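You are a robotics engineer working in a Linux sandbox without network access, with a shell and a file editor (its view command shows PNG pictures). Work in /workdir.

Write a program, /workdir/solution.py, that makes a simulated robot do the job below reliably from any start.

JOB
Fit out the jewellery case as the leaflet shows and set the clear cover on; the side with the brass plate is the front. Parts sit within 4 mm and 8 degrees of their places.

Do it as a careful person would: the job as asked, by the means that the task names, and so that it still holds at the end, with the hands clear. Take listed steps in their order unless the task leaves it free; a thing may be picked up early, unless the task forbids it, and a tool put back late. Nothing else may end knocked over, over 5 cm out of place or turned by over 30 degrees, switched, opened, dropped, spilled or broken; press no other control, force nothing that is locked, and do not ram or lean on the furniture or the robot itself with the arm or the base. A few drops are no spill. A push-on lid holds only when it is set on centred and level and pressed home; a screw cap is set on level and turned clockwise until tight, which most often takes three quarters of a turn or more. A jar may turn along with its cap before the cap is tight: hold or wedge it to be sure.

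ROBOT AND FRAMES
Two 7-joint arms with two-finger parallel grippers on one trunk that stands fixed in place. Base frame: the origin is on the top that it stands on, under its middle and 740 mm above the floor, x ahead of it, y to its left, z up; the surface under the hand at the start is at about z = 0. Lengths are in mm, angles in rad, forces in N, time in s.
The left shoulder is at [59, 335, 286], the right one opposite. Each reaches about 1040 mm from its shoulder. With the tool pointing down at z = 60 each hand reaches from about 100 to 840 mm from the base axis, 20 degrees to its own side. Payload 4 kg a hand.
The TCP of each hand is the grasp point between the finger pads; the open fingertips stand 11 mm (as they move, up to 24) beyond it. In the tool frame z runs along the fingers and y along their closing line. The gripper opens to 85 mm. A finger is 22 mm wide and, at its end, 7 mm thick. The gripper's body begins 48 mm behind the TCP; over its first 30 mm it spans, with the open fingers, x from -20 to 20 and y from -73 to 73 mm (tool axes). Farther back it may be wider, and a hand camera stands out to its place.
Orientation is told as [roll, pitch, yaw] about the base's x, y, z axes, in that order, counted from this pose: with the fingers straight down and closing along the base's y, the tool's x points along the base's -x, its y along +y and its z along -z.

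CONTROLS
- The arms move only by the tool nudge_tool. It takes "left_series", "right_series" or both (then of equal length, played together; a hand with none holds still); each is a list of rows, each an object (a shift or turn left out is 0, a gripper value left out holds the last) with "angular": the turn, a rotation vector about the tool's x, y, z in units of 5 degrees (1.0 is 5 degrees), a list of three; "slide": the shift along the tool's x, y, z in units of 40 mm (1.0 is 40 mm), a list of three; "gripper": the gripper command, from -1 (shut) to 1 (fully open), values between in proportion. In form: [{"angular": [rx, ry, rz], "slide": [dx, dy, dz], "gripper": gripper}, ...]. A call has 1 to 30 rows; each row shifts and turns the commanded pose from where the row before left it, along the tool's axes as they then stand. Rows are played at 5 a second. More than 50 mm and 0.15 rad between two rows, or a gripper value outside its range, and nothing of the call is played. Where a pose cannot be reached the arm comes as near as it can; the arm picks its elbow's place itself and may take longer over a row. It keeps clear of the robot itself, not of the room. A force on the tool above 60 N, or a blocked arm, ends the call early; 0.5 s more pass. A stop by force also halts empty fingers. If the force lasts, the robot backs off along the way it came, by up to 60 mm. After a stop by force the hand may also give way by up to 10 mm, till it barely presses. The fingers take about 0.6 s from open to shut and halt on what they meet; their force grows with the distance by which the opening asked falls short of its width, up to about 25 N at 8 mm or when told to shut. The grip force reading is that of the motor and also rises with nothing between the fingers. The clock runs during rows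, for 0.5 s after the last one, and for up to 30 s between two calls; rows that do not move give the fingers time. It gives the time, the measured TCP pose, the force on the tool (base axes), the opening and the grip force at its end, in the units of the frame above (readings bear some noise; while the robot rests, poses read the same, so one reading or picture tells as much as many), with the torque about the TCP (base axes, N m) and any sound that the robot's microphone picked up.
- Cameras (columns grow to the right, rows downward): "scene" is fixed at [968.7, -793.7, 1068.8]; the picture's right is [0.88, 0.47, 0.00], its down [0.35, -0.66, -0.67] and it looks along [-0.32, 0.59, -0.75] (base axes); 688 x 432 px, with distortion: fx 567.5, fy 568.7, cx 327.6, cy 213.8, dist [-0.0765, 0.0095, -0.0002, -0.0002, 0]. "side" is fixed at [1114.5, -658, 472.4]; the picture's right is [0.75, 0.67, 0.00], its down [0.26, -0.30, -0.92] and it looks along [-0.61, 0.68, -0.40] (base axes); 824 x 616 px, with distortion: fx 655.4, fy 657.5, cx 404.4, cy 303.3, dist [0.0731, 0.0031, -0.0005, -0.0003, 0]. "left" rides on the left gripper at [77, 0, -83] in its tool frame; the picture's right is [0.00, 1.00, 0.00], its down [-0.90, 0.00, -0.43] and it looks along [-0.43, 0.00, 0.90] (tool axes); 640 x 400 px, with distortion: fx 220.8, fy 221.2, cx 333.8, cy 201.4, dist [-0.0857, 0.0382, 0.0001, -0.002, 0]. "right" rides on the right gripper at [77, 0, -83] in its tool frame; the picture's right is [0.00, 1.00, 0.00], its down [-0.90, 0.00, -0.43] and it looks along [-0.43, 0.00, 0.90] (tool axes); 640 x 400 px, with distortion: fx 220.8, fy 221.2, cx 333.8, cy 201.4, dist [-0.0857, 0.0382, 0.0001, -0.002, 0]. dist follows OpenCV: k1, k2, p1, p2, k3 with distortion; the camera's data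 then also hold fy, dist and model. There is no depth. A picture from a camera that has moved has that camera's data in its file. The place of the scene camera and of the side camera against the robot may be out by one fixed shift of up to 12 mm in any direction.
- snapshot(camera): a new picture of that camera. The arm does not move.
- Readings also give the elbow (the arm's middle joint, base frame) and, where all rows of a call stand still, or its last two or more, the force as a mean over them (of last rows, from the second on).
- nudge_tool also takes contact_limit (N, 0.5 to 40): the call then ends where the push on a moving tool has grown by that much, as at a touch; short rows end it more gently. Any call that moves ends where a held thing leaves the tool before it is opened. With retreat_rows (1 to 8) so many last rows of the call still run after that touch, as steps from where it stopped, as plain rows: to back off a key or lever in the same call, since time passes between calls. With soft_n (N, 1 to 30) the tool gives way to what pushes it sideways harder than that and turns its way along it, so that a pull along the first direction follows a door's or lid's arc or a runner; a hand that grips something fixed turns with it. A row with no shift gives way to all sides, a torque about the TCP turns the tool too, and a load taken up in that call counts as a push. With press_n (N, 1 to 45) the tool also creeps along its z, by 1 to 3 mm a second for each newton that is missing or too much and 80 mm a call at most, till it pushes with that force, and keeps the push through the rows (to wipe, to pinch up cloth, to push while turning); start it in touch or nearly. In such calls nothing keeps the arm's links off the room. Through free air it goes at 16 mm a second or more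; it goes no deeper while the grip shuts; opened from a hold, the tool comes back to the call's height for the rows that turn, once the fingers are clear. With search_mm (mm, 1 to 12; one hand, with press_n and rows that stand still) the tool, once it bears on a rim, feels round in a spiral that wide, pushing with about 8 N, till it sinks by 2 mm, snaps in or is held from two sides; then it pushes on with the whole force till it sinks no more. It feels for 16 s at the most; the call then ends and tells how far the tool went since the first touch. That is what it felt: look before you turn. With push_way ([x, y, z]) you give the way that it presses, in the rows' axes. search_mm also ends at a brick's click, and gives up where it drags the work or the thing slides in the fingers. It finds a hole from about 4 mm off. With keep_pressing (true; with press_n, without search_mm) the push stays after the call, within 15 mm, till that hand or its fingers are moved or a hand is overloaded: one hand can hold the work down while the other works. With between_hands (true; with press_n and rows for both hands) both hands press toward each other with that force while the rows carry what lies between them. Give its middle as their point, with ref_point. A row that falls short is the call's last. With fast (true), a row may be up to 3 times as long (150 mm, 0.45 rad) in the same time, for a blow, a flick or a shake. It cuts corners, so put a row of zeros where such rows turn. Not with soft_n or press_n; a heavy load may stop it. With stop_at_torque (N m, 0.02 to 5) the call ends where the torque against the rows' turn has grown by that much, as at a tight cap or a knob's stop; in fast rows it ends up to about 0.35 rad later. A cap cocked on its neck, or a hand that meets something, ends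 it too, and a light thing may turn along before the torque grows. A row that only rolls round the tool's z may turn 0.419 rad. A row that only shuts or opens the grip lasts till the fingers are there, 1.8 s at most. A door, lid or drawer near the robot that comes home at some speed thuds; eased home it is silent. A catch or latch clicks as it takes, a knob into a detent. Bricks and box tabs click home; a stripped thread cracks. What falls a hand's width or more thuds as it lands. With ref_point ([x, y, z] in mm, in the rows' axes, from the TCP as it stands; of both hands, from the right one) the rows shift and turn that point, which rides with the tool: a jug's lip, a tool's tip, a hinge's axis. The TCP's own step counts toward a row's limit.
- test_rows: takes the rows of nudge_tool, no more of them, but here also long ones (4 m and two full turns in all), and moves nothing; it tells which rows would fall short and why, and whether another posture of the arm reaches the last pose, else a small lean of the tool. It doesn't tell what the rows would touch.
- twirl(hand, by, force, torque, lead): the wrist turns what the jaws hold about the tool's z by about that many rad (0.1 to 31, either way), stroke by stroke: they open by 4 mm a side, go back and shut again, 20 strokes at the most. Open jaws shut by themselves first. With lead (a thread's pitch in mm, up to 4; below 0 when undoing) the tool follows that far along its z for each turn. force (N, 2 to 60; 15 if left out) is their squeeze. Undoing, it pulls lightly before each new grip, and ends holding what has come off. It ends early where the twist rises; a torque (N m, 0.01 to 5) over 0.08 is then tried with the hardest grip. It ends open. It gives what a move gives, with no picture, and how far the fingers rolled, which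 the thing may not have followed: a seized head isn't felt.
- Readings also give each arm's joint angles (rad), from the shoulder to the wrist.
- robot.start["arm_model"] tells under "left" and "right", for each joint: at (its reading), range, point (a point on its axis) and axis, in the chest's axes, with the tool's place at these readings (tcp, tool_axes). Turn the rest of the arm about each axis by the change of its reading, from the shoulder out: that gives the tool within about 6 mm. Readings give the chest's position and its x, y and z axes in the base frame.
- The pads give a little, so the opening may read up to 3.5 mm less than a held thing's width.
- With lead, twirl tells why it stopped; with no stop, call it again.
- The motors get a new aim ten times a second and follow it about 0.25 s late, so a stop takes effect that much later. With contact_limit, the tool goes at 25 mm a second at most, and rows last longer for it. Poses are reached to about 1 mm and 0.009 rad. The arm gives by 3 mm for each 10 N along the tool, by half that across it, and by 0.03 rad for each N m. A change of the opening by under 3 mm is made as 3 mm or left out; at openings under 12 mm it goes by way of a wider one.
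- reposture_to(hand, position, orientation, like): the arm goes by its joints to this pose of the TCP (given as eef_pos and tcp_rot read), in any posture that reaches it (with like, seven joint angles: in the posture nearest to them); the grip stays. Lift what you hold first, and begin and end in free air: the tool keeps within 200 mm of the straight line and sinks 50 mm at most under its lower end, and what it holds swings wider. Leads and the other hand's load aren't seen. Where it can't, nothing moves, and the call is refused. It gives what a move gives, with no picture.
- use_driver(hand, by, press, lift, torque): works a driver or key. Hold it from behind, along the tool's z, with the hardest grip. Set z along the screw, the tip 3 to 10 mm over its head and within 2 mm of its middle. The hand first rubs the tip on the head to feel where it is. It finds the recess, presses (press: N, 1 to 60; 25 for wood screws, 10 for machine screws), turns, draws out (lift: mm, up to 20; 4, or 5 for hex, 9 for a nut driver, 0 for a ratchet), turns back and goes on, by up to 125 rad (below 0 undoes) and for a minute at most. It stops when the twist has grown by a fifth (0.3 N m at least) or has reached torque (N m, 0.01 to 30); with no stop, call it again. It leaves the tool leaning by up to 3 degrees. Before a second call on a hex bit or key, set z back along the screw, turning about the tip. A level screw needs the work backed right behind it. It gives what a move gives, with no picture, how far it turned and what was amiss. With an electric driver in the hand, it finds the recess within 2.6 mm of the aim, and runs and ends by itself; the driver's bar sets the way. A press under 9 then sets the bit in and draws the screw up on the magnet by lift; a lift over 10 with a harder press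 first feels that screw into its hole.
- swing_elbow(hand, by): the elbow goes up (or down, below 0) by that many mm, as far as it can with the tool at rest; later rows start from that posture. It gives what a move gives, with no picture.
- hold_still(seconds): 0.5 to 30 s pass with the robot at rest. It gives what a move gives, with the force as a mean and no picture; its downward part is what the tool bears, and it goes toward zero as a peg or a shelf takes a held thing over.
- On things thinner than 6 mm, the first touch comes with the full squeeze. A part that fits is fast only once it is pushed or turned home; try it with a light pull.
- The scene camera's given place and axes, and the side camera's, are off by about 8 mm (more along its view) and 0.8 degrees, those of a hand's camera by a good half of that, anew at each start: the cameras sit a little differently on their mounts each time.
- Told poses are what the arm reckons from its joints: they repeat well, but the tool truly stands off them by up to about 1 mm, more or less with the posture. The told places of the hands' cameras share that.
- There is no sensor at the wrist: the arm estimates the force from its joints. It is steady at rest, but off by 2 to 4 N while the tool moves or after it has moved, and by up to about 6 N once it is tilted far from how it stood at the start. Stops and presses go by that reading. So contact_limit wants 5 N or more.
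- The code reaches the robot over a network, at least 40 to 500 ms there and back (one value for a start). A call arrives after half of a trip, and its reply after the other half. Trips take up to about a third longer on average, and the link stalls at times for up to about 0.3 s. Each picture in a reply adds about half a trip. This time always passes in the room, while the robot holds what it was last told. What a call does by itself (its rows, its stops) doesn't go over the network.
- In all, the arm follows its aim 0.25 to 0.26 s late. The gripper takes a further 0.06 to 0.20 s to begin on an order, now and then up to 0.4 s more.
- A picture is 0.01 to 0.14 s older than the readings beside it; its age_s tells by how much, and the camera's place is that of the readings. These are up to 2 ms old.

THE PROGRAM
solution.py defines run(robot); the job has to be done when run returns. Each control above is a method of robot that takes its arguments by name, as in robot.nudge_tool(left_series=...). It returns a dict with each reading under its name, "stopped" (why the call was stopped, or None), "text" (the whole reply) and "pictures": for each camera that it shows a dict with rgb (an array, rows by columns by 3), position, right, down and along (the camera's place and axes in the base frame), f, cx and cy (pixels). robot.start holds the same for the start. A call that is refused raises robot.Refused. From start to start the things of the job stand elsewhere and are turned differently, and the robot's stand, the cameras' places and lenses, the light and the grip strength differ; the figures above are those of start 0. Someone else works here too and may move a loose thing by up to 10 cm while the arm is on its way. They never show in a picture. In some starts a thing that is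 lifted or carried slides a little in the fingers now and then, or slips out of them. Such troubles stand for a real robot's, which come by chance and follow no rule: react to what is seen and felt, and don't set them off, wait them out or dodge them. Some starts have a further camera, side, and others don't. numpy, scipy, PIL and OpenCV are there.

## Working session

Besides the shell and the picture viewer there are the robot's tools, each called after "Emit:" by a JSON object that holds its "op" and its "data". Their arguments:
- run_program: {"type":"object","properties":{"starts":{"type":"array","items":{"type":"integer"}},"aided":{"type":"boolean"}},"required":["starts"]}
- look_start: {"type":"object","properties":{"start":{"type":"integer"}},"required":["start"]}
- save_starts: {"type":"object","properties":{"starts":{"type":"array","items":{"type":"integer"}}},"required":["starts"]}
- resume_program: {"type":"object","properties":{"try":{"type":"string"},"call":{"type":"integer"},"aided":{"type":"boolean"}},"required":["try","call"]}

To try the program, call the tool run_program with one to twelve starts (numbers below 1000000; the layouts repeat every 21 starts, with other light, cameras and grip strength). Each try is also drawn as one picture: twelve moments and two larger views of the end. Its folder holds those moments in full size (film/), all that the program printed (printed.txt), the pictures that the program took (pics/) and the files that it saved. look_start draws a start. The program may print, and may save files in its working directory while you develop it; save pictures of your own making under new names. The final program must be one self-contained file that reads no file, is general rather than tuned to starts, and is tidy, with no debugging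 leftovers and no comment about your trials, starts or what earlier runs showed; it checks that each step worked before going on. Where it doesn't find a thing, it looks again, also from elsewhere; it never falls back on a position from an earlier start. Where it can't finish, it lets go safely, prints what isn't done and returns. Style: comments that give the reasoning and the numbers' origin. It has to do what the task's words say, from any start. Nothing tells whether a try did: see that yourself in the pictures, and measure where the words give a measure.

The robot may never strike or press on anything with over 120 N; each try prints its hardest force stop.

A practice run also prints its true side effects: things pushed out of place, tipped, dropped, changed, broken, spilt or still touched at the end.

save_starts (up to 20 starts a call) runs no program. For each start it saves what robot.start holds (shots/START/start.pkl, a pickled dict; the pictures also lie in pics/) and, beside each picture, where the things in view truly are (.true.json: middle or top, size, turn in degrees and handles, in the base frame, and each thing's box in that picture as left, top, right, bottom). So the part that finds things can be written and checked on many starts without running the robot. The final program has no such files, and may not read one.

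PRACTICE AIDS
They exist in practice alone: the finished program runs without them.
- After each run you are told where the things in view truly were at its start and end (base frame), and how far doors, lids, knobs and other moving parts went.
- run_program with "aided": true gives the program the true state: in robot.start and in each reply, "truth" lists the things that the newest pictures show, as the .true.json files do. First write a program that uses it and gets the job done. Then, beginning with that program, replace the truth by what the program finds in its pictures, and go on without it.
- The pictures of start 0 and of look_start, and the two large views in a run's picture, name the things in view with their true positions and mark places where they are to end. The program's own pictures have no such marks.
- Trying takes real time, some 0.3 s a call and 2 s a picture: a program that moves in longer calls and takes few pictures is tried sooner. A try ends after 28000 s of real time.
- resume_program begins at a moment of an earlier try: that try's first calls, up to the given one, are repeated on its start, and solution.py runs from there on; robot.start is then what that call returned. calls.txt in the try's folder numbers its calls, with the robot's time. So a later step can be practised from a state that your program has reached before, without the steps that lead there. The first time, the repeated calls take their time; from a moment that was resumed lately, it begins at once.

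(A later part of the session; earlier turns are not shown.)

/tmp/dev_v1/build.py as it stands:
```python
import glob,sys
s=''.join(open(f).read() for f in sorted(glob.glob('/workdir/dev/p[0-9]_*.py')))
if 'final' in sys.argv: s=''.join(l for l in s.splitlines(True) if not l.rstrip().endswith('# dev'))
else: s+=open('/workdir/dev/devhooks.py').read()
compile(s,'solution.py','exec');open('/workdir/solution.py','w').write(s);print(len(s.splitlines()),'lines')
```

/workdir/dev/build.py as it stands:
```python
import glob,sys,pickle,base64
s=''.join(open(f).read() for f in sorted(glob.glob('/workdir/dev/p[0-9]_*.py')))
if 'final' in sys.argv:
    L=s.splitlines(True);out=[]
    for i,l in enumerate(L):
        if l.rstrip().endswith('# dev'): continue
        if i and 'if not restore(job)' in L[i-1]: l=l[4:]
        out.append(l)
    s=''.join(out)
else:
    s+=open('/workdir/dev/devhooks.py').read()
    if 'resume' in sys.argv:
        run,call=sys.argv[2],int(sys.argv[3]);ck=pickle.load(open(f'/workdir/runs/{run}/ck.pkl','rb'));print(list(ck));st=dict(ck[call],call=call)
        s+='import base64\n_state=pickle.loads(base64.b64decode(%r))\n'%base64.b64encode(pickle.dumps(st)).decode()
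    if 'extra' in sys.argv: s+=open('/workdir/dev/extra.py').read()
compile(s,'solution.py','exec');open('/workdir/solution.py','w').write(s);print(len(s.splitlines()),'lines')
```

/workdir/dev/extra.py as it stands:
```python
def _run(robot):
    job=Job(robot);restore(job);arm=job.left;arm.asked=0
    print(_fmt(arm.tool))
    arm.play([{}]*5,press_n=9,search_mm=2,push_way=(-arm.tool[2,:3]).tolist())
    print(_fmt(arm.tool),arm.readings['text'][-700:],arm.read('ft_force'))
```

```bash
cd /workdir; cat dev/p7_job.py
```

```text
# ------------------------------------------------------------------------------------ the job

HALF_TURN = turn(z=math.pi)  # every part looks the same after it

# A planned move of a part, either to a rest (a pose in the base frame) or to its seat (in the case's).
Move = collections.namedtuple("Move", "arm grip opening rest seat")

# A held part: its pose in the tool's and in the camera's frame, and where it was taken from.
Load = collections.namedtuple("Load", "shape grip held seen origin")


def way_into_seat(shape, seat, near):
    """The poses by which a part goes into its seat, in the case's frame; near is its end (+-1) in sight."""
    if shape in DIVIDERS:
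        # Only 0.6 mm is free at each end. So one end dips in first, well short of its wall, and
        # slides up against it; then the other end has all the room and is lowered.
        corner = shift(near * shape.high[0], 0, -12)
        dipped = corner @ turn(y=near * 9 / (2 * shape.high[0])) @ inv(corner)
        steps = ((-1.6, 3, dipped), (-1.6, -5, dipped), (1.0, -5, dipped), (1.0, -6, np.eye(4)), (0.3, -9, np.eye(4)))
        return [seat @ shift(near * x, 0, RIM - FLOOR + z) @ T for x, z, T in steps]
    if shape is ROLL and seat[1, 3] < -33.5:
        # The first roll of a cell comes down clear of the wall and is pushed to it, to make room.
        return [shift(0, y, z) @ seat for y, z in ((3, RIM - FLOOR + 4), (3, 8), (-1, 8), (-0.3, 5))]
    return [shift(z=RIM - FLOOR + 4) @ seat]


class Job:
    def __init__(self, robot):
        readings = dict(robot.start)
        self.left, self.right = self.arms = [Arm(robot, side, readings) for side in ("left", "right")]
        self.case = None
        self.back = 230.0  # the x of the leaflet's foot
        self.loose = []    # the parts that are still to go in
        self.seated = []   # (shape, pose in the case's frame) of those that are in

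    def things(self, *but):
        """All that is known to be on the bench."""
        inside = [Thing(shape, self.case.T @ T) for shape, T in self.seated]
        return [thing for thing in (self.case, *inside, *self.loose) if thing and thing not in but]

    # ---- getting about

    def clear(self, T, gap, things, margin=2.5):
        """Whether the hand can come down to the pose T, at that opening, and touch nothing."""
        points = apply(T, hand_points(round(gap)))
        x, _, z = points.T
        # The leaflet rises at 62 degrees to 265 mm; the baskets beside it are 86 high and 150 deep.
        if (z < np.clip(1.9 * (self.back + 12 - x), BOARD + 1.5, 280)).any():
            return False
        if ((hand_points(round(gap))[:, 2] < -66) & (x < self.back + 150) & (z < 92)).any():
            return False
        points = np.vstack([points[z < 95 - up] - up * way_in(T) for up in (0, 10, 25, 45)])
        for thing in things:
            near = points[norm(points - thing.middle, axis=1) < thing.shape.radius + margin]
            if len(near) and thing.distance(near).min() < margin:
                return False
        return True

    def travel(self, arm, goal):
        """Goes up, over and down to goal, once the other arm is out of the way."""
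        for other in self.arms:
            if other is not arm and norm(other.tool[:3, 3] - other.home[:3, 3]) > 10:
                other.go(other.at_height(other.tool, 320), other.home)
        points, radius = hand_points(round(arm.gap)), 60
        points = points[points[:, 2] > -130]
        if arm.load:
            corners = apply(arm.load.held, arm.load.shape.corners)
            points, radius = np.vstack([points, corners]), max(radius, norm(corners[:, :2], axis=1).max() + 15)
        hang = max(-(points @ T[2, :3]).min() for T in (arm.tool, goal))
        start, end = arm.tool[:3, 3] * (1, 1, 0), goal[:3, 3] * (1, 1, 0)
        way, top = unit(end - start), RIM
        for thing in self.things():
            outline = apply(thing.T, thing.shape.points)
            aside = outline * (1, 1, 0) - start
            aside -= np.outer(np.clip(aside @ way, 0, norm(end - start)), way)
            top = outline[norm(aside, axis=1) < radius, 2].max(initial=top)
        height = max(top + 18 + hang, arm.tool[2, 3], goal[2, 3])
        up = arm.at_height(arm.tool, height)
        out = shift(x=max(0, self.back + radius - up[0, 3]) if arm.load else 0) @ up  # to turn clear of the leaflet
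        arm.go(up, out, arm.at_height(goal, height), goal)

    # ---- finding the case and the parts

    def survey(self):
        """Pictures of the whole bench, from higher than the leaflet."""
        views = []
        for arm, inner, outer in ((self.right, -40, -310), (self.left, 180, 450)):
            for x, y in ((430, inner), (590, inner), (590, outer), (430, outer)):
                self.travel(arm, arm.within_reach(pointing_down((x, y, 310), math.pi)))
                arm.set_gap(85)
                views.append(arm.look())
        return views

    def circle_case(self, arm):
        """Pictures of the case from above, turned three ways, and from outside its long sides."""
        T = self.case.T
        out = arm.bearing(T[:3, 3])
        places = [(twist * DEG, T[:2, 3], z, 0) for twist, z in ((70, 130), (180, 170), (290, 130))]
        for normal in (T[:2, 1], -T[:2, 1]):
            if normal[0] > -0.5:  # the side toward the robot is too close to the leaflet
                twist = np.clip((heading(normal) - out + math.pi) % (2 * math.pi), 70 * DEG, 290 * DEG)
                places.append((twist, T[:2, 3] + 190 * normal, 130, 77))  # the camera is 77 mm off the TCP
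        views = []
        for twist, place, z, back in sorted(places, key=lambda entry: entry[0]):
            self.travel(arm, arm.within_reach(pointing_down((*place, z), out + twist) @ shift(x=-back)))
            views.append(arm.look())
        return views

    def brass(self, views, side):
        """How much yellower and lighter the plinth's side is over the plate's 60 mm than beside it.

        It comes to under 0.15 at the back and over 0.45 at the front; None if no view shows it.
        """
        x, z = np.meshgrid(np.arange(-60, 61, 3), (3.5, 5, 6.5))
        face = apply(self.case.T, np.stack([x, 0 * x + 82.5 * side, z], axis=-1))
        results = []
        for view in views:
            way, pixels = apply(inv(self.case.T), view.pose[:3, 3]) - (0, 82 * side, 5), view.project(face)
            if 8 * view.focal[0] * side * way[1] / (way @ way) > 2 and view.free(pixels).mean() > 0.9:
                logs = np.log(view.read(view.rgb, pixels) + 6)
                gold = 2 * logs[..., 1] - logs[..., 2]
                results.append(np.median(gold[abs(x) < 26]) - np.median(gold[abs(x) > 34]))
        return np.median(results) if results else None

    def get_bearings(self):
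        """Finds the case and its front, how the cameras sit on their mounts, and all the parts."""
        views = self.survey()
        self.back = leaflet_edge(views)
        x, y, yaw, _ = footprints(CASE, views, self.bench, 1)[0]
        self.case = Thing(CASE, shift(x, y) @ turn(z=yaw))
        close = []
        for arm in (self.right, self.left):
            close += self.circle_case(arm)
            own = [view for view in views + close if view.eye is arm.eye]
            self.case.T, support = fit(CASE, own, self.case.T, (0.003, 0.003, 0.5, 50, 50, 0.7),
                                       (20, 14, 10, 6, 4, 2.5, 2, 1.5, 1.5), eye=arm.eye)
            arm.eye.doubt = 1.5
            note("calibrated", arm.side, support, arm.eye.fix, self.case.T, true(self.case))  # dev
        gold = [self.brass(close, side) for side in (-1, 1)]
        note("gold", gold, "back", self.back)  # dev
        if np.argmax([0.3 if value is None else value for value in gold]):
            self.case.T = self.case.T @ HALF_TURN
        self.take_stock(views)

    @property
    def bench(self):
        return self.back, 800, -560, 700

    def take_stock(self, views):
        """Searches the bench for all parts that aren't in the case yet."""
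        self.loose = []
        for shape, count in collections.Counter(shape for shape, _ in STEPS[len(self.seated):]).items():
            self.loose += search(shape, views, self.bench, count, self.things())
        for thing in self.loose: note("found", thing.shape.name, thing.T, true(thing))  # dev

    def fit_case(self, views, T, reaches, others=()):
        """Fits the case, with what is in it, from the pose T on; gives its pose and least support."""
        shape = case_with(min(len(self.seated), 4))
        others = [*others, *(Thing(other, T @ seat) for other, seat in self.seated[4:])]
        T, _ = fit(shape, views, laid_flat(CASE, T, 0), UPRIGHT, reaches, others=others)
        return T, least_support(shape, views, T, others)

    def track_case(self, views, others=()):
        """Measures the case anew, as it slides when pushed; False if it isn't about where it was."""
        T, support = self.fit_case(views, self.case.T, (8, 5, 3, 2, 1.5), others)
        note("  case", support, inv(self.case.T) @ T, true(Thing(CASE, T)))  # dev
        if support < 0.55: show(views, [(CASE, T)])  # dev
        if support > 0.55:  # it comes to over 0.65 in its place and under 0.5 beside it
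            self.case.T = T
        return support > 0.55

    def find_case(self, views):
        """Finds the case anew, as someone may have moved it; its front is where it turned least."""
        guesses = [self.case.T]
        for x, y, yaw, _ in footprints(CASE, views, self.bench, 2):
            guesses += [shift(x, y) @ turn(z=yaw + k * math.pi / 2) for k in range(4)
                        if math.cos(yaw + k * math.pi / 2 - heading(self.case.T[:, 0])) > 0]
        fits = [self.fit_case(nearest_views(views, T[:3, 3], 2), T, (14, 10, 6, 4, 2.5, 2, 1.5)) for T in guesses]
        T, support = max(fits, key=lambda result: result[1])
        note("  find case", fits, true(Thing(CASE, T)))  # dev
        if support < 0.4:
            raise Trouble("the case is not to be seen")
        self.case.T = T

    def close_views(self, arm, thing, T):
        """Two pictures of a thing, from aslant and from over it, the hand turned as in the pose T."""
        top = apply(thing.T, thing.shape.corners)[:, 2].max()
        over = arm.within_reach(pointing_down((*T[:2, 3], top + 65), heading(T[:3, 1]) - math.pi / 2))
        aslant = max((arm.within_reach(over @ shift(-55, y)) for y in (-60, 60)),
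                     key=lambda T: min(T[0, 3] - self.back, 130) + abs((inv(over) @ T)[1, 3]))
        views = []
        for goal in (over, aslant) if norm(arm.tool[:2, 3] - T[:2, 3]) < 20 else (aslant, over):
            self.travel(arm, goal)
            arm.set_gap(85)
            views.append(arm.look())
        return views

    def inspect(self, arm, thing, T):
        """Measures a loose part from close by, the hand turned as in the pose T."""
        views, others = self.close_views(arm, thing, T), self.things(thing)
        T, merit = refit(thing.shape, views, thing.T, others, (12, 8, 6, 4, 2.5, 2, 1.5))
        note("inspect", thing.shape.name, T, merit, "was", thing.T, true(Thing(thing.shape, T)))  # dev
        if merit < 0.65:
            T, merit = max((T, merit), fit_at(thing.shape, views, *apply(T, thing.shape.middle)[:2], heading(T[:, 0]), others),
                           key=lambda result: result[1])
            note("  again", T, merit, true(Thing(thing.shape, T)))  # dev
        show(views, [(thing.shape, T)], others)  # dev
        if merit < FOUND:
            raise Trouble(f"the {thing.shape.name} is not where it was")
        thing.T = T

    # ---- planning

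    def free_spots(self, thing):
        """Places where a board is seen to be bare, with room for a part, the roomiest first."""
        arm = min(self.arms, key=lambda arm: norm(arm.shoulder - thing.middle))
        over = pointing_down((*(thing.T[:2, 3] + self.case.T[:2, 3]) / 2, 230), math.pi)
        views = []
        for y in (-70, 70):
            self.travel(arm, arm.within_reach(shift(y=y) @ over))
            views.append(arm.look())
        x, y, board = map_from_above(views, "board", (BOARD,), self.bench)
        cells = np.stack([x, y, 0 * x + BOARD + 14], axis=-1)
        for other in self.things(thing):  # the board shows through the cover
            board[other.distance(cells.reshape(-1, 3)).reshape(x.shape) < 5] = 0
        room = CELL * cv2.distanceTransform((board > 0.7).astype(np.uint8), cv2.DIST_L2, 5)
        spots = []
        while len(spots) < 12 and room.max() > norm(thing.shape.high[:2]) + 4:
            spots.append(cells.reshape(-1, 3)[room.argmax(), :2])
            room[np.hypot(x - spots[-1][0], y - spots[-1][1]) < 35] = 0
        note("spots", spots)  # dev
        return spots

    def plan(self, thing, seat, spots=()):
        """The cost of the easiest way from where a part lies to its seat, and the first move of it.

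        The way may lead over rests on the spots, to change hands or to stand the part up. It is
        the shortest path through poses and grips; only the grips on that path are tested for room.
        """
        shape, things, seats = thing.shape, self.things(thing), (seat, seat @ HALF_TURN)
        attitudes = [np.eye(4)]
        if shape in (ROLL, PILLOW):
            attitudes += [turn(*sign * math.pi / 2 * axis) for sign in (-1, 1) for axis in np.eye(3)[:2]]
        rests = [resting(shape, attitude, *spot, yaw, BOARD)
                 for spot in spots for attitude in attitudes for yaw in np.arange(12) * 30 * DEG]
        poses = np.array([thing.T, *rests, *(self.case.T @ T for T in seats)])
        holds = list(itertools.product(self.arms, grips(shape)))
        tools = poses[:, None] @ np.array([grip.T for grip in grips(shape)])
        cost = np.hstack([strain(arm, tools) for arm in self.arms]) + [grip.cost / 2 for _, grip in holds]
        cost[1:-2] += np.repeat(0.2 * np.arange(len(spots)), 12 * len(attitudes))[:, None]
        cost[-2:, [not grip.seats for _, grip in holds]] = np.inf

        @functools.lru_cache(None)
        def opening(at, hold):
            grip = holds[hold][1]
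            return next((grip.width + spare for spare in ((18,) if at else (18, 9))
                         if self.clear(poses[at] @ grip.T, grip.width + spare, things, 6 if at else 2.5)), None)

        while True:
            lying = np.r_[np.full(len(rests) + 1, np.inf), 0, 0]  # the cost from each pose on
            for _ in range(3):
                held = (cost + lying[:, None]).min(axis=0)        # and from each grip on
                lying[:-2] = 10 + (cost[:-2] + held).min(axis=1)
            if lying[0] == np.inf:
                return math.inf, None
            path, at = [], 0
            while at <= len(rests) and len(path) < 6:
                hold = np.argmin(cost[at] + held)
                path.append((at, hold))
                at = np.argmin(cost[:, hold] + lying)
                path.append((at, hold))
            cramped = [step for step in path if step[0] <= len(rests) and not opening(*step)]
            if not cramped:
                to, hold = path[1]
                note("  plan", lying[0], [(holds[h][0].side, poses[a], poses[a] @ holds[h][1].T) for a, h in path] if rests else "")  # dev
                goal = (rests[to - 1], None) if to <= len(rests) else (None, seats[to - len(rests) - 1])
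                return lying[0], Move(*holds[hold], opening(0, hold), *goal)
            cost[cramped[0]] = np.inf

    # ---- handling

    def pick(self, thing, move):
        """Grips a part, and measures how it sits in the fingers while it still stands."""
        arm, grip, shape = move.arm, move.grip, thing.shape
        T = thing.T @ grip.T
        self.travel(arm, shift(*-40 * way_in(T)) @ T)
        arm.set_gap(move.opening)
        arm.go(T, step=5, contact_limit=12)
        gap = arm.set_gap(0)
        note("gripped", shape.name, gap, arm.read("grasp_force"), "aim", T, "off", inv(T) @ arm.tool, arm.read("ft_force"))  # dev
        if not grip.holds(gap):
            raise Trouble(f"the fingers did not close on the {shape.name}")
        view = arm.look()
        axes = view.tool[:3, :3]
        centred = shift(*axes[:, 1] * (axes[:, 1] @ (view.tool - T)[:3, 3])) @ thing.T
        T, support = fit(shape, [view], centred, (0.001, 0.001, 0.03, 1, 2, 0.02), (4, 2.5, 2, 1.5), axes, self.things(thing))
        note("  in hand", support, "moved", inv(centred) @ T, true(Thing(shape, T)))  # dev
        show([view], [(shape, T)], self.things(thing))  # dev
        self.loose.remove(thing)
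        arm.load = Load(shape, grip, inv(view.tool) @ T, inv(view.pose) @ T, T)

    def let_go(self, arm):
        """Opens the fingers a little and draws them up off the part."""
        width, arm.load = arm.load.grip.width, None
        arm.set_gap(width + 10)
        arm.go(arm.within_reach(shift(*-35 * way_in(arm.tool)) @ arm.tool), step=15)

    def set_down(self, arm, rest):
        """Puts the held part down at a pose in the base frame."""
        load = arm.load
        T = rest @ inv(load.held)
        self.travel(arm, shift(z=25) @ T)
        arm.move(shift(z=-6) @ T, step=3, contact_limit=7)
        self.loose.append(Thing(load.shape, arm.tool @ load.held))
        self.let_go(arm)

    def line_up(self, arm, seat, rise):
        """Brings the held part over its seat, by pictures that show both; gives its pose in the tool's frame."""
        load, shape = arm.load, arm.load.shape
        self.travel(arm, self.case.T @ shift(z=rise + 20) @ seat @ inv(load.held))
        for attempt in range(5):
            view = arm.look()
            part = Thing(shape, view.pose @ load.seen)
            if not self.track_case([view], [part]):
                raise Trouble("the case is not where it was")
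            axes = view.tool[:3, :3]
            loose, s2 = fit(shape, [view], part.T, (0.002, 0.1, 0.05, 5, 2, 5), (6, 4, 2.5, 2, 1.5), axes)  # dev
            T, support = fit(shape, [view], part.T, (0.001, 0.001, 0.02, 2, 2, 0.02), (3, 2, 1.5), axes)
            note("  held", support, inv(part.T) @ T, "loose", s2, inv(part.T) @ loose, true(Thing(shape, T)))  # dev
            show([view], [(shape, T), (CASE, self.case.T)], [part, *self.things(self.case)])  # dev
            held = inv(view.tool) @ (part.T if shape is COVER else T)
            goal = self.case.T @ shift(z=rise) @ seat
            note("  miss", inv(goal) @ view.tool @ held)  # dev
            if apart(shape, view.tool @ held, goal) < 3:
                return held
            arm.go(goal @ inv(held))
        raise Trouble(f"the {shape.name} could not be brought over its place")

    def insert(self, arm, seat):
        """Puts the held part into its seat, a pose in the case's frame, and lets go."""
        shape = arm.load.shape
        top = max([RIM] + [apply(T, other.corners)[:, 2].max() for other, T in self.seated if shape is not ROLL])
        held = self.line_up(arm, seat, top + 8 - apply(seat, shape.corners)[:, 2].min())
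        poses = [*way_into_seat(shape, seat, np.sign(held[0, 0])), shift(z=-7) @ seat]
        arm.move(*(self.case.T @ T @ inv(held) for T in poses), step=2, contact_limit=8)
        home = (self.case.T @ seat @ inv(held))[2, 3] + 4
        note("  inserted, short by", arm.tool[2, 3] - home + 4, arm.read("ft_force"), arm.gap)  # dev
        # Where it bears on a rim, or on the other half of a joint, feel for the way in.
        if home < arm.tool[2, 3] < home + (10 if shape in DIVIDERS else 30):
            arm.play([{}] * 5, press_n=9, search_mm=2 if shape in DIVIDERS else 5, push_way=(-arm.tool[2, :3]).tolist())
            arm.move(shift(z=2) @ arm.tool)  # 9 N bend the arm by nearly 3 mm
            note("  searched, short by", arm.tool[2, 3] - home + 4, arm.read("ft_force"), [l for l in arm.readings["text"].splitlines() if "touch" in l])  # dev
        if arm.tool[2, 3] > home: show([arm.look()], [(shape, self.case.T @ seat), (CASE, self.case.T)], [])  # dev
        if arm.tool[2, 3] > home:
            raise Trouble(f"the {shape.name} did not go in")
        self.let_go(arm)

    def check(self, arm, shape, seat):
        """Looks whether a part sits in its seat."""
        thing = Thing(shape, self.case.T @ seat)
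        views = self.close_views(arm, thing, arm.tool)
        good = self.track_case(views, [thing]) and sits(shape, views, self.case.T @ seat, self.things())
        show(views, [(shape, self.case.T @ seat), (CASE, self.case.T)], self.things(self.case))  # dev
        if not good:
            raise Trouble(f"the {shape.name} does not sit in its place")
        self.seated.append((shape, seat))

    def advance(self, shape, seat):
        """Makes one move toward getting a part of that shape into its seat."""
        things, spots = [thing for thing in self.loose if thing.shape is shape], ()
        if not things:
            raise Trouble(f"no {shape.name} is to be seen")
        plans = [(*self.plan(thing, seat), thing) for thing in things]
        if not any(move for _, move, _ in plans):
            spots = self.free_spots(things[0])
            plans = [(*self.plan(thing, seat, spots), thing) for thing in things]
        _, move, thing = min(plans, key=lambda plan: plan[0])
        if not move:
            raise Trouble(f"there is no way to take the {shape.name} to its place")
        self.inspect(move.arm, thing, thing.T @ move.grip.T)
        _, move = self.plan(thing, seat, spots)
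        if move:
            self.pick(thing, move)
            if move.seat is None:
                self.set_down(move.arm, move.rest)
            else:
                self.insert(move.arm, move.seat)
                self.check(move.arm, shape, move.seat)

    def free_hands(self):
        """Puts back what a hand still holds."""
        for arm in self.arms:
            if arm.asked == 0:
                arm.play([{}] * 4)  # fingers that lost a part take a moment to shut
                if arm.load and arm.load.grip.holds(arm.gap):
                    self.set_down(arm, arm.load.origin)
                else:
                    arm.load = None
                    arm.set_gap(min(arm.gap + 10, 85))

    def recover(self):
        """Frees the hands and finds everything anew."""
        self.free_hands()
        views = self.survey()
        self.find_case(views)
        shape, seat = STEPS[len(self.seated)]
        if sits(shape, nearest_views(views, apply(self.case.T, seat[:3, 3]), 2), self.case.T @ seat, self.things()):
            self.seated.append((shape, seat))
        self.take_stock(views)


def run(robot):
    job = Job(robot)
    if not restore(job):  # dev
        job.get_bearings()
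    troubles, lost = 0, False
    while len(job.seated) < len(STEPS) and troubles < 4:
        try:
            if lost:
                job.recover()
                lost = False
            else:
                checkpoint(job)  # dev
                job.advance(*STEPS[len(job.seated)])
        except Trouble as trouble:
            note("TROUBLE", trouble)  # dev
            print(trouble)
            troubles, lost = troubles + 1, True
    for arm in job.arms:
        arm.go(arm.at_height(arm.tool, 320), arm.home)
    print("seated", len(job.seated))
```

```bash
cd /workdir; python3 dev/build.py; ls runs
```

```text
1291 lines
002_start1
004_start0
005_start21
006_start21
007_start3
007_start4
008_start42
008_start47
008_start49
008_start54
008_start57
008_start58
009_start1
009_start10
009_start12
009_start13
009_start15
009_start18
009_start19
009_start3
009_start6
009_start7
010_start2
011_start2
012_start2
012_start3
013_start3
```

Emit:
{"op": "run_program", "data": {"starts": [2,3], "aided": true}}

```text
start 2: the program ran to its end; ended at 545 s after 328 calls; force stops 0; side effects: none; picture: runs/014_start2/film.png
truly, at the start (base frame, mm): jewellery case middle [530.0, 8.0, 19.0], turned -179.0 degrees; long divider middle [344.0, 251.0, 18.0], turned 89.0 degrees; short divider middle [492.0, 163.0, 18.0], turned 179.0 degrees; short divider middle [493.0, 213.0, 18.0], turned 179.0 degrees; short divider middle [494.0, 263.0, 18.0], turned 179.0 degrees; ring roll middle [515.0, -391.0, 25.0], turned -163.0 degrees; ring roll middle [607.0, -348.0, 23.0], turned -160.0 degrees; ring roll middle [560.0, -254.0, 25.0], turned 90.0 degrees; ring roll middle [541.0, -170.0, 25.0], turned -119.0 degrees; watch pillow middle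 [533.0, 319.0, 25.0], turned 38.0 degrees; watch pillow middle [451.0, 334.0, 25.0], turned 89.0 degrees; ring cone middle [495.0, -285.0, 30.0], turned 180.0 degrees; case cover middle [382.0, -285.0, 47.0], turned 90.0 degrees; divider rack middle [449.0, 249.0, 8.0], turned 89.0 degrees; cover board middle [450.0, -285.0, 3.0], turned 90.0 degrees; case leaflet middle [177.0, 18.0, 133.0], turned 92.0 degrees
truly, at the end (base frame, mm): jewellery case middle [530.0, 0.0, 19.0], turned -180.0 degrees; long divider middle [530.0, 0.0, 24.0], turned -180.0 degrees; short divider middle [479.0, 0.0, 24.0], turned 90.0 degrees; short divider middle [582.0, 0.0, 24.0], turned 90.0 degrees; short divider middle [530.0, 0.0, 24.0], turned 90.0 degrees; ring roll middle [454.0, 50.0, 31.0], turned 0.0 degrees; ring roll middle [453.0, 19.0, 31.0], turned 0.0 degrees; ring roll middle [557.0, 50.0, 31.0], turned -180.0 degrees; ring roll middle [557.0, 18.0, 31.0], turned 0.0 degrees; watch pillow middle [504.0, -33.0, 31.0], turned 0.0 degrees; watch pillow middle [608.0, -33.0, 31.0], turned 0.0 degrees; ring cone middle [607.0, 34.0, 36.0], turned -180.0 degrees; case cover middle [530.0, 0.0, 53.0], turned 180.0 degrees; purple t-shirt middle [275.0, -544.0, 40.0], its own corners (two of the hem, then the upper outer ends) [[279.0, -464.0, 6.0], [298.0, -539.0, 5.0], [177.0, -560.0, 5.0], [348.0, -483.0, 7.0]], the middle of its top edge [223.0, -634.0, 5.0], 17% lying open; blue jeans middle [269.0, 515.0, 40.0], its own corners (two of the hem, then the upper outer ends) [[400.0, 538.0, 45.0], [294.0, 614.0, 29.0], [190.0, 614.0, 6.0], [243.0, 516.0, 10.0]], the middle of its top edge [185.0, 529.0, 5.0], 22% lying open; returns basket middle [265.0, -535.0, 43.0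], turned 180.0 degrees
the short divider does not sit in its place
seated 12

start 3: the program ran to its end; ended at 743 s after 384 calls; force stops 0; side effects: none; picture: runs/014_start3/film.png
truly, at the start (base frame, mm): jewellery case middle [544.0, 178.0, 19.0], turned -84.0 degrees; long divider middle [445.0, 465.0, 18.0], turned 90.0 degrees; short divider middle [595.0, 380.0, 18.0], turned 180.0 degrees; short divider middle [595.0, 430.0, 18.0], turned 180.0 degrees; short divider middle [595.0, 480.0, 18.0], turned 180.0 degrees; ring roll middle [605.0, -183.0, 25.0], turned -82.0 degrees; ring roll middle [734.0, -128.0, 15.0], turned 72.0 degrees; ring roll middle [681.0, -48.0, 25.0], turned -97.0 degrees; ring roll middle [678.0, 24.0, 25.0], turned -75.0 degrees; watch pillow middle [630.0, 533.0, 25.0], turned -56.0 degrees; watch pillow middle [550.0, 550.0, 25.0], turned 90.0 degrees; ring cone middle [595.0, -85.0, 30.0], turned 180.0 degrees; case cover middle [482.0, -85.0, 47.0], turned 90.0 degrees; cover board middle [550.0, -85.0, 3.0], turned 90.0 degrees; divider rack middle [550.0, 465.0, 8.0], turned 90.0 degrees; case leaflet middle [284.0, 238.0, 133.0], turned 91.0 degrees
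truly, at the end (base frame, mm): jewellery case middle [544.0, 178.0, 19.0], turned -84.0 degrees; long divider middle [544.0, 178.0, 24.0], turned -84.0 degrees; short divider middle [544.0, 178.0, 24.0], turned -174.0 degrees; short divider middle [538.0, 228.0, 24.0], turned -174.0 degrees; short divider middle [549.0, 127.0, 24.0], turned -174.0 degrees; ring roll middle [492.0, 198.0, 31.0], turned -84.0 degrees; ring roll middle [533.0, 100.0, 31.0], turned 96.0 degrees; ring roll middle [503.0, 97.0, 31.0], turned -84.0 degrees; ring roll middle [522.0, 201.0, 31.0], turned -84.0 degrees; watch pillow middle [569.0, 257.0, 31.0], turned -83.0 degrees; watch pillow middle [580.0, 157.0, 31.0], turned 97.0 degrees; ring cone middle [502.0, 250.0, 36.0], turned -83.0 degrees; case cover middle [544.0, 177.0, 53.0], turned 97.0 degrees; blue jeans middle [369.0, 714.0, 40.0], its own corners (two of the hem, then the upper outer ends) [[500.0, 738.0, 45.0], [394.0, 814.0, 29.0], [290.0, 814.0, 6.0], [343.0, 716.0, 10.0]], the middle of its top edge [285.0, 729.0, 5.0], 22% lying open; purple t-shirt middle [375.0, -344.0, 40.0], its own corners (two of the hem, then the upper outer ends) [[379.0, -264.0, 6.0], [398.0, -339.0, 5.0], [277.0, -360.0, 5.0], [448.0, -284.0, 7.0]], the middle of its top edge [323.0, -434.0, 5.0], 17% lying open; orders basket middle [365.0, 715.0, 43.0], turned 180.0 degrees
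truly, parts that move: pink card box right back ear turns from 90 (shut) to 0 (open) degrees: 0 at the start, 0 to 0 on the way, 0 at the end; pink card box right front ear turns from 90 (shut) to 0 (open) degrees: -0 at the start, -0 to -0 on the way, -0 at the end; pink card box right side turns from 90 (shut) to 0 (open) degrees: 0 at the start, 0 to 0 on the way, 0 at the end
the right arm was stopped in row 4 (right hand): the held thing left the tool; the commanded pose is now the measured one
seated 12
```

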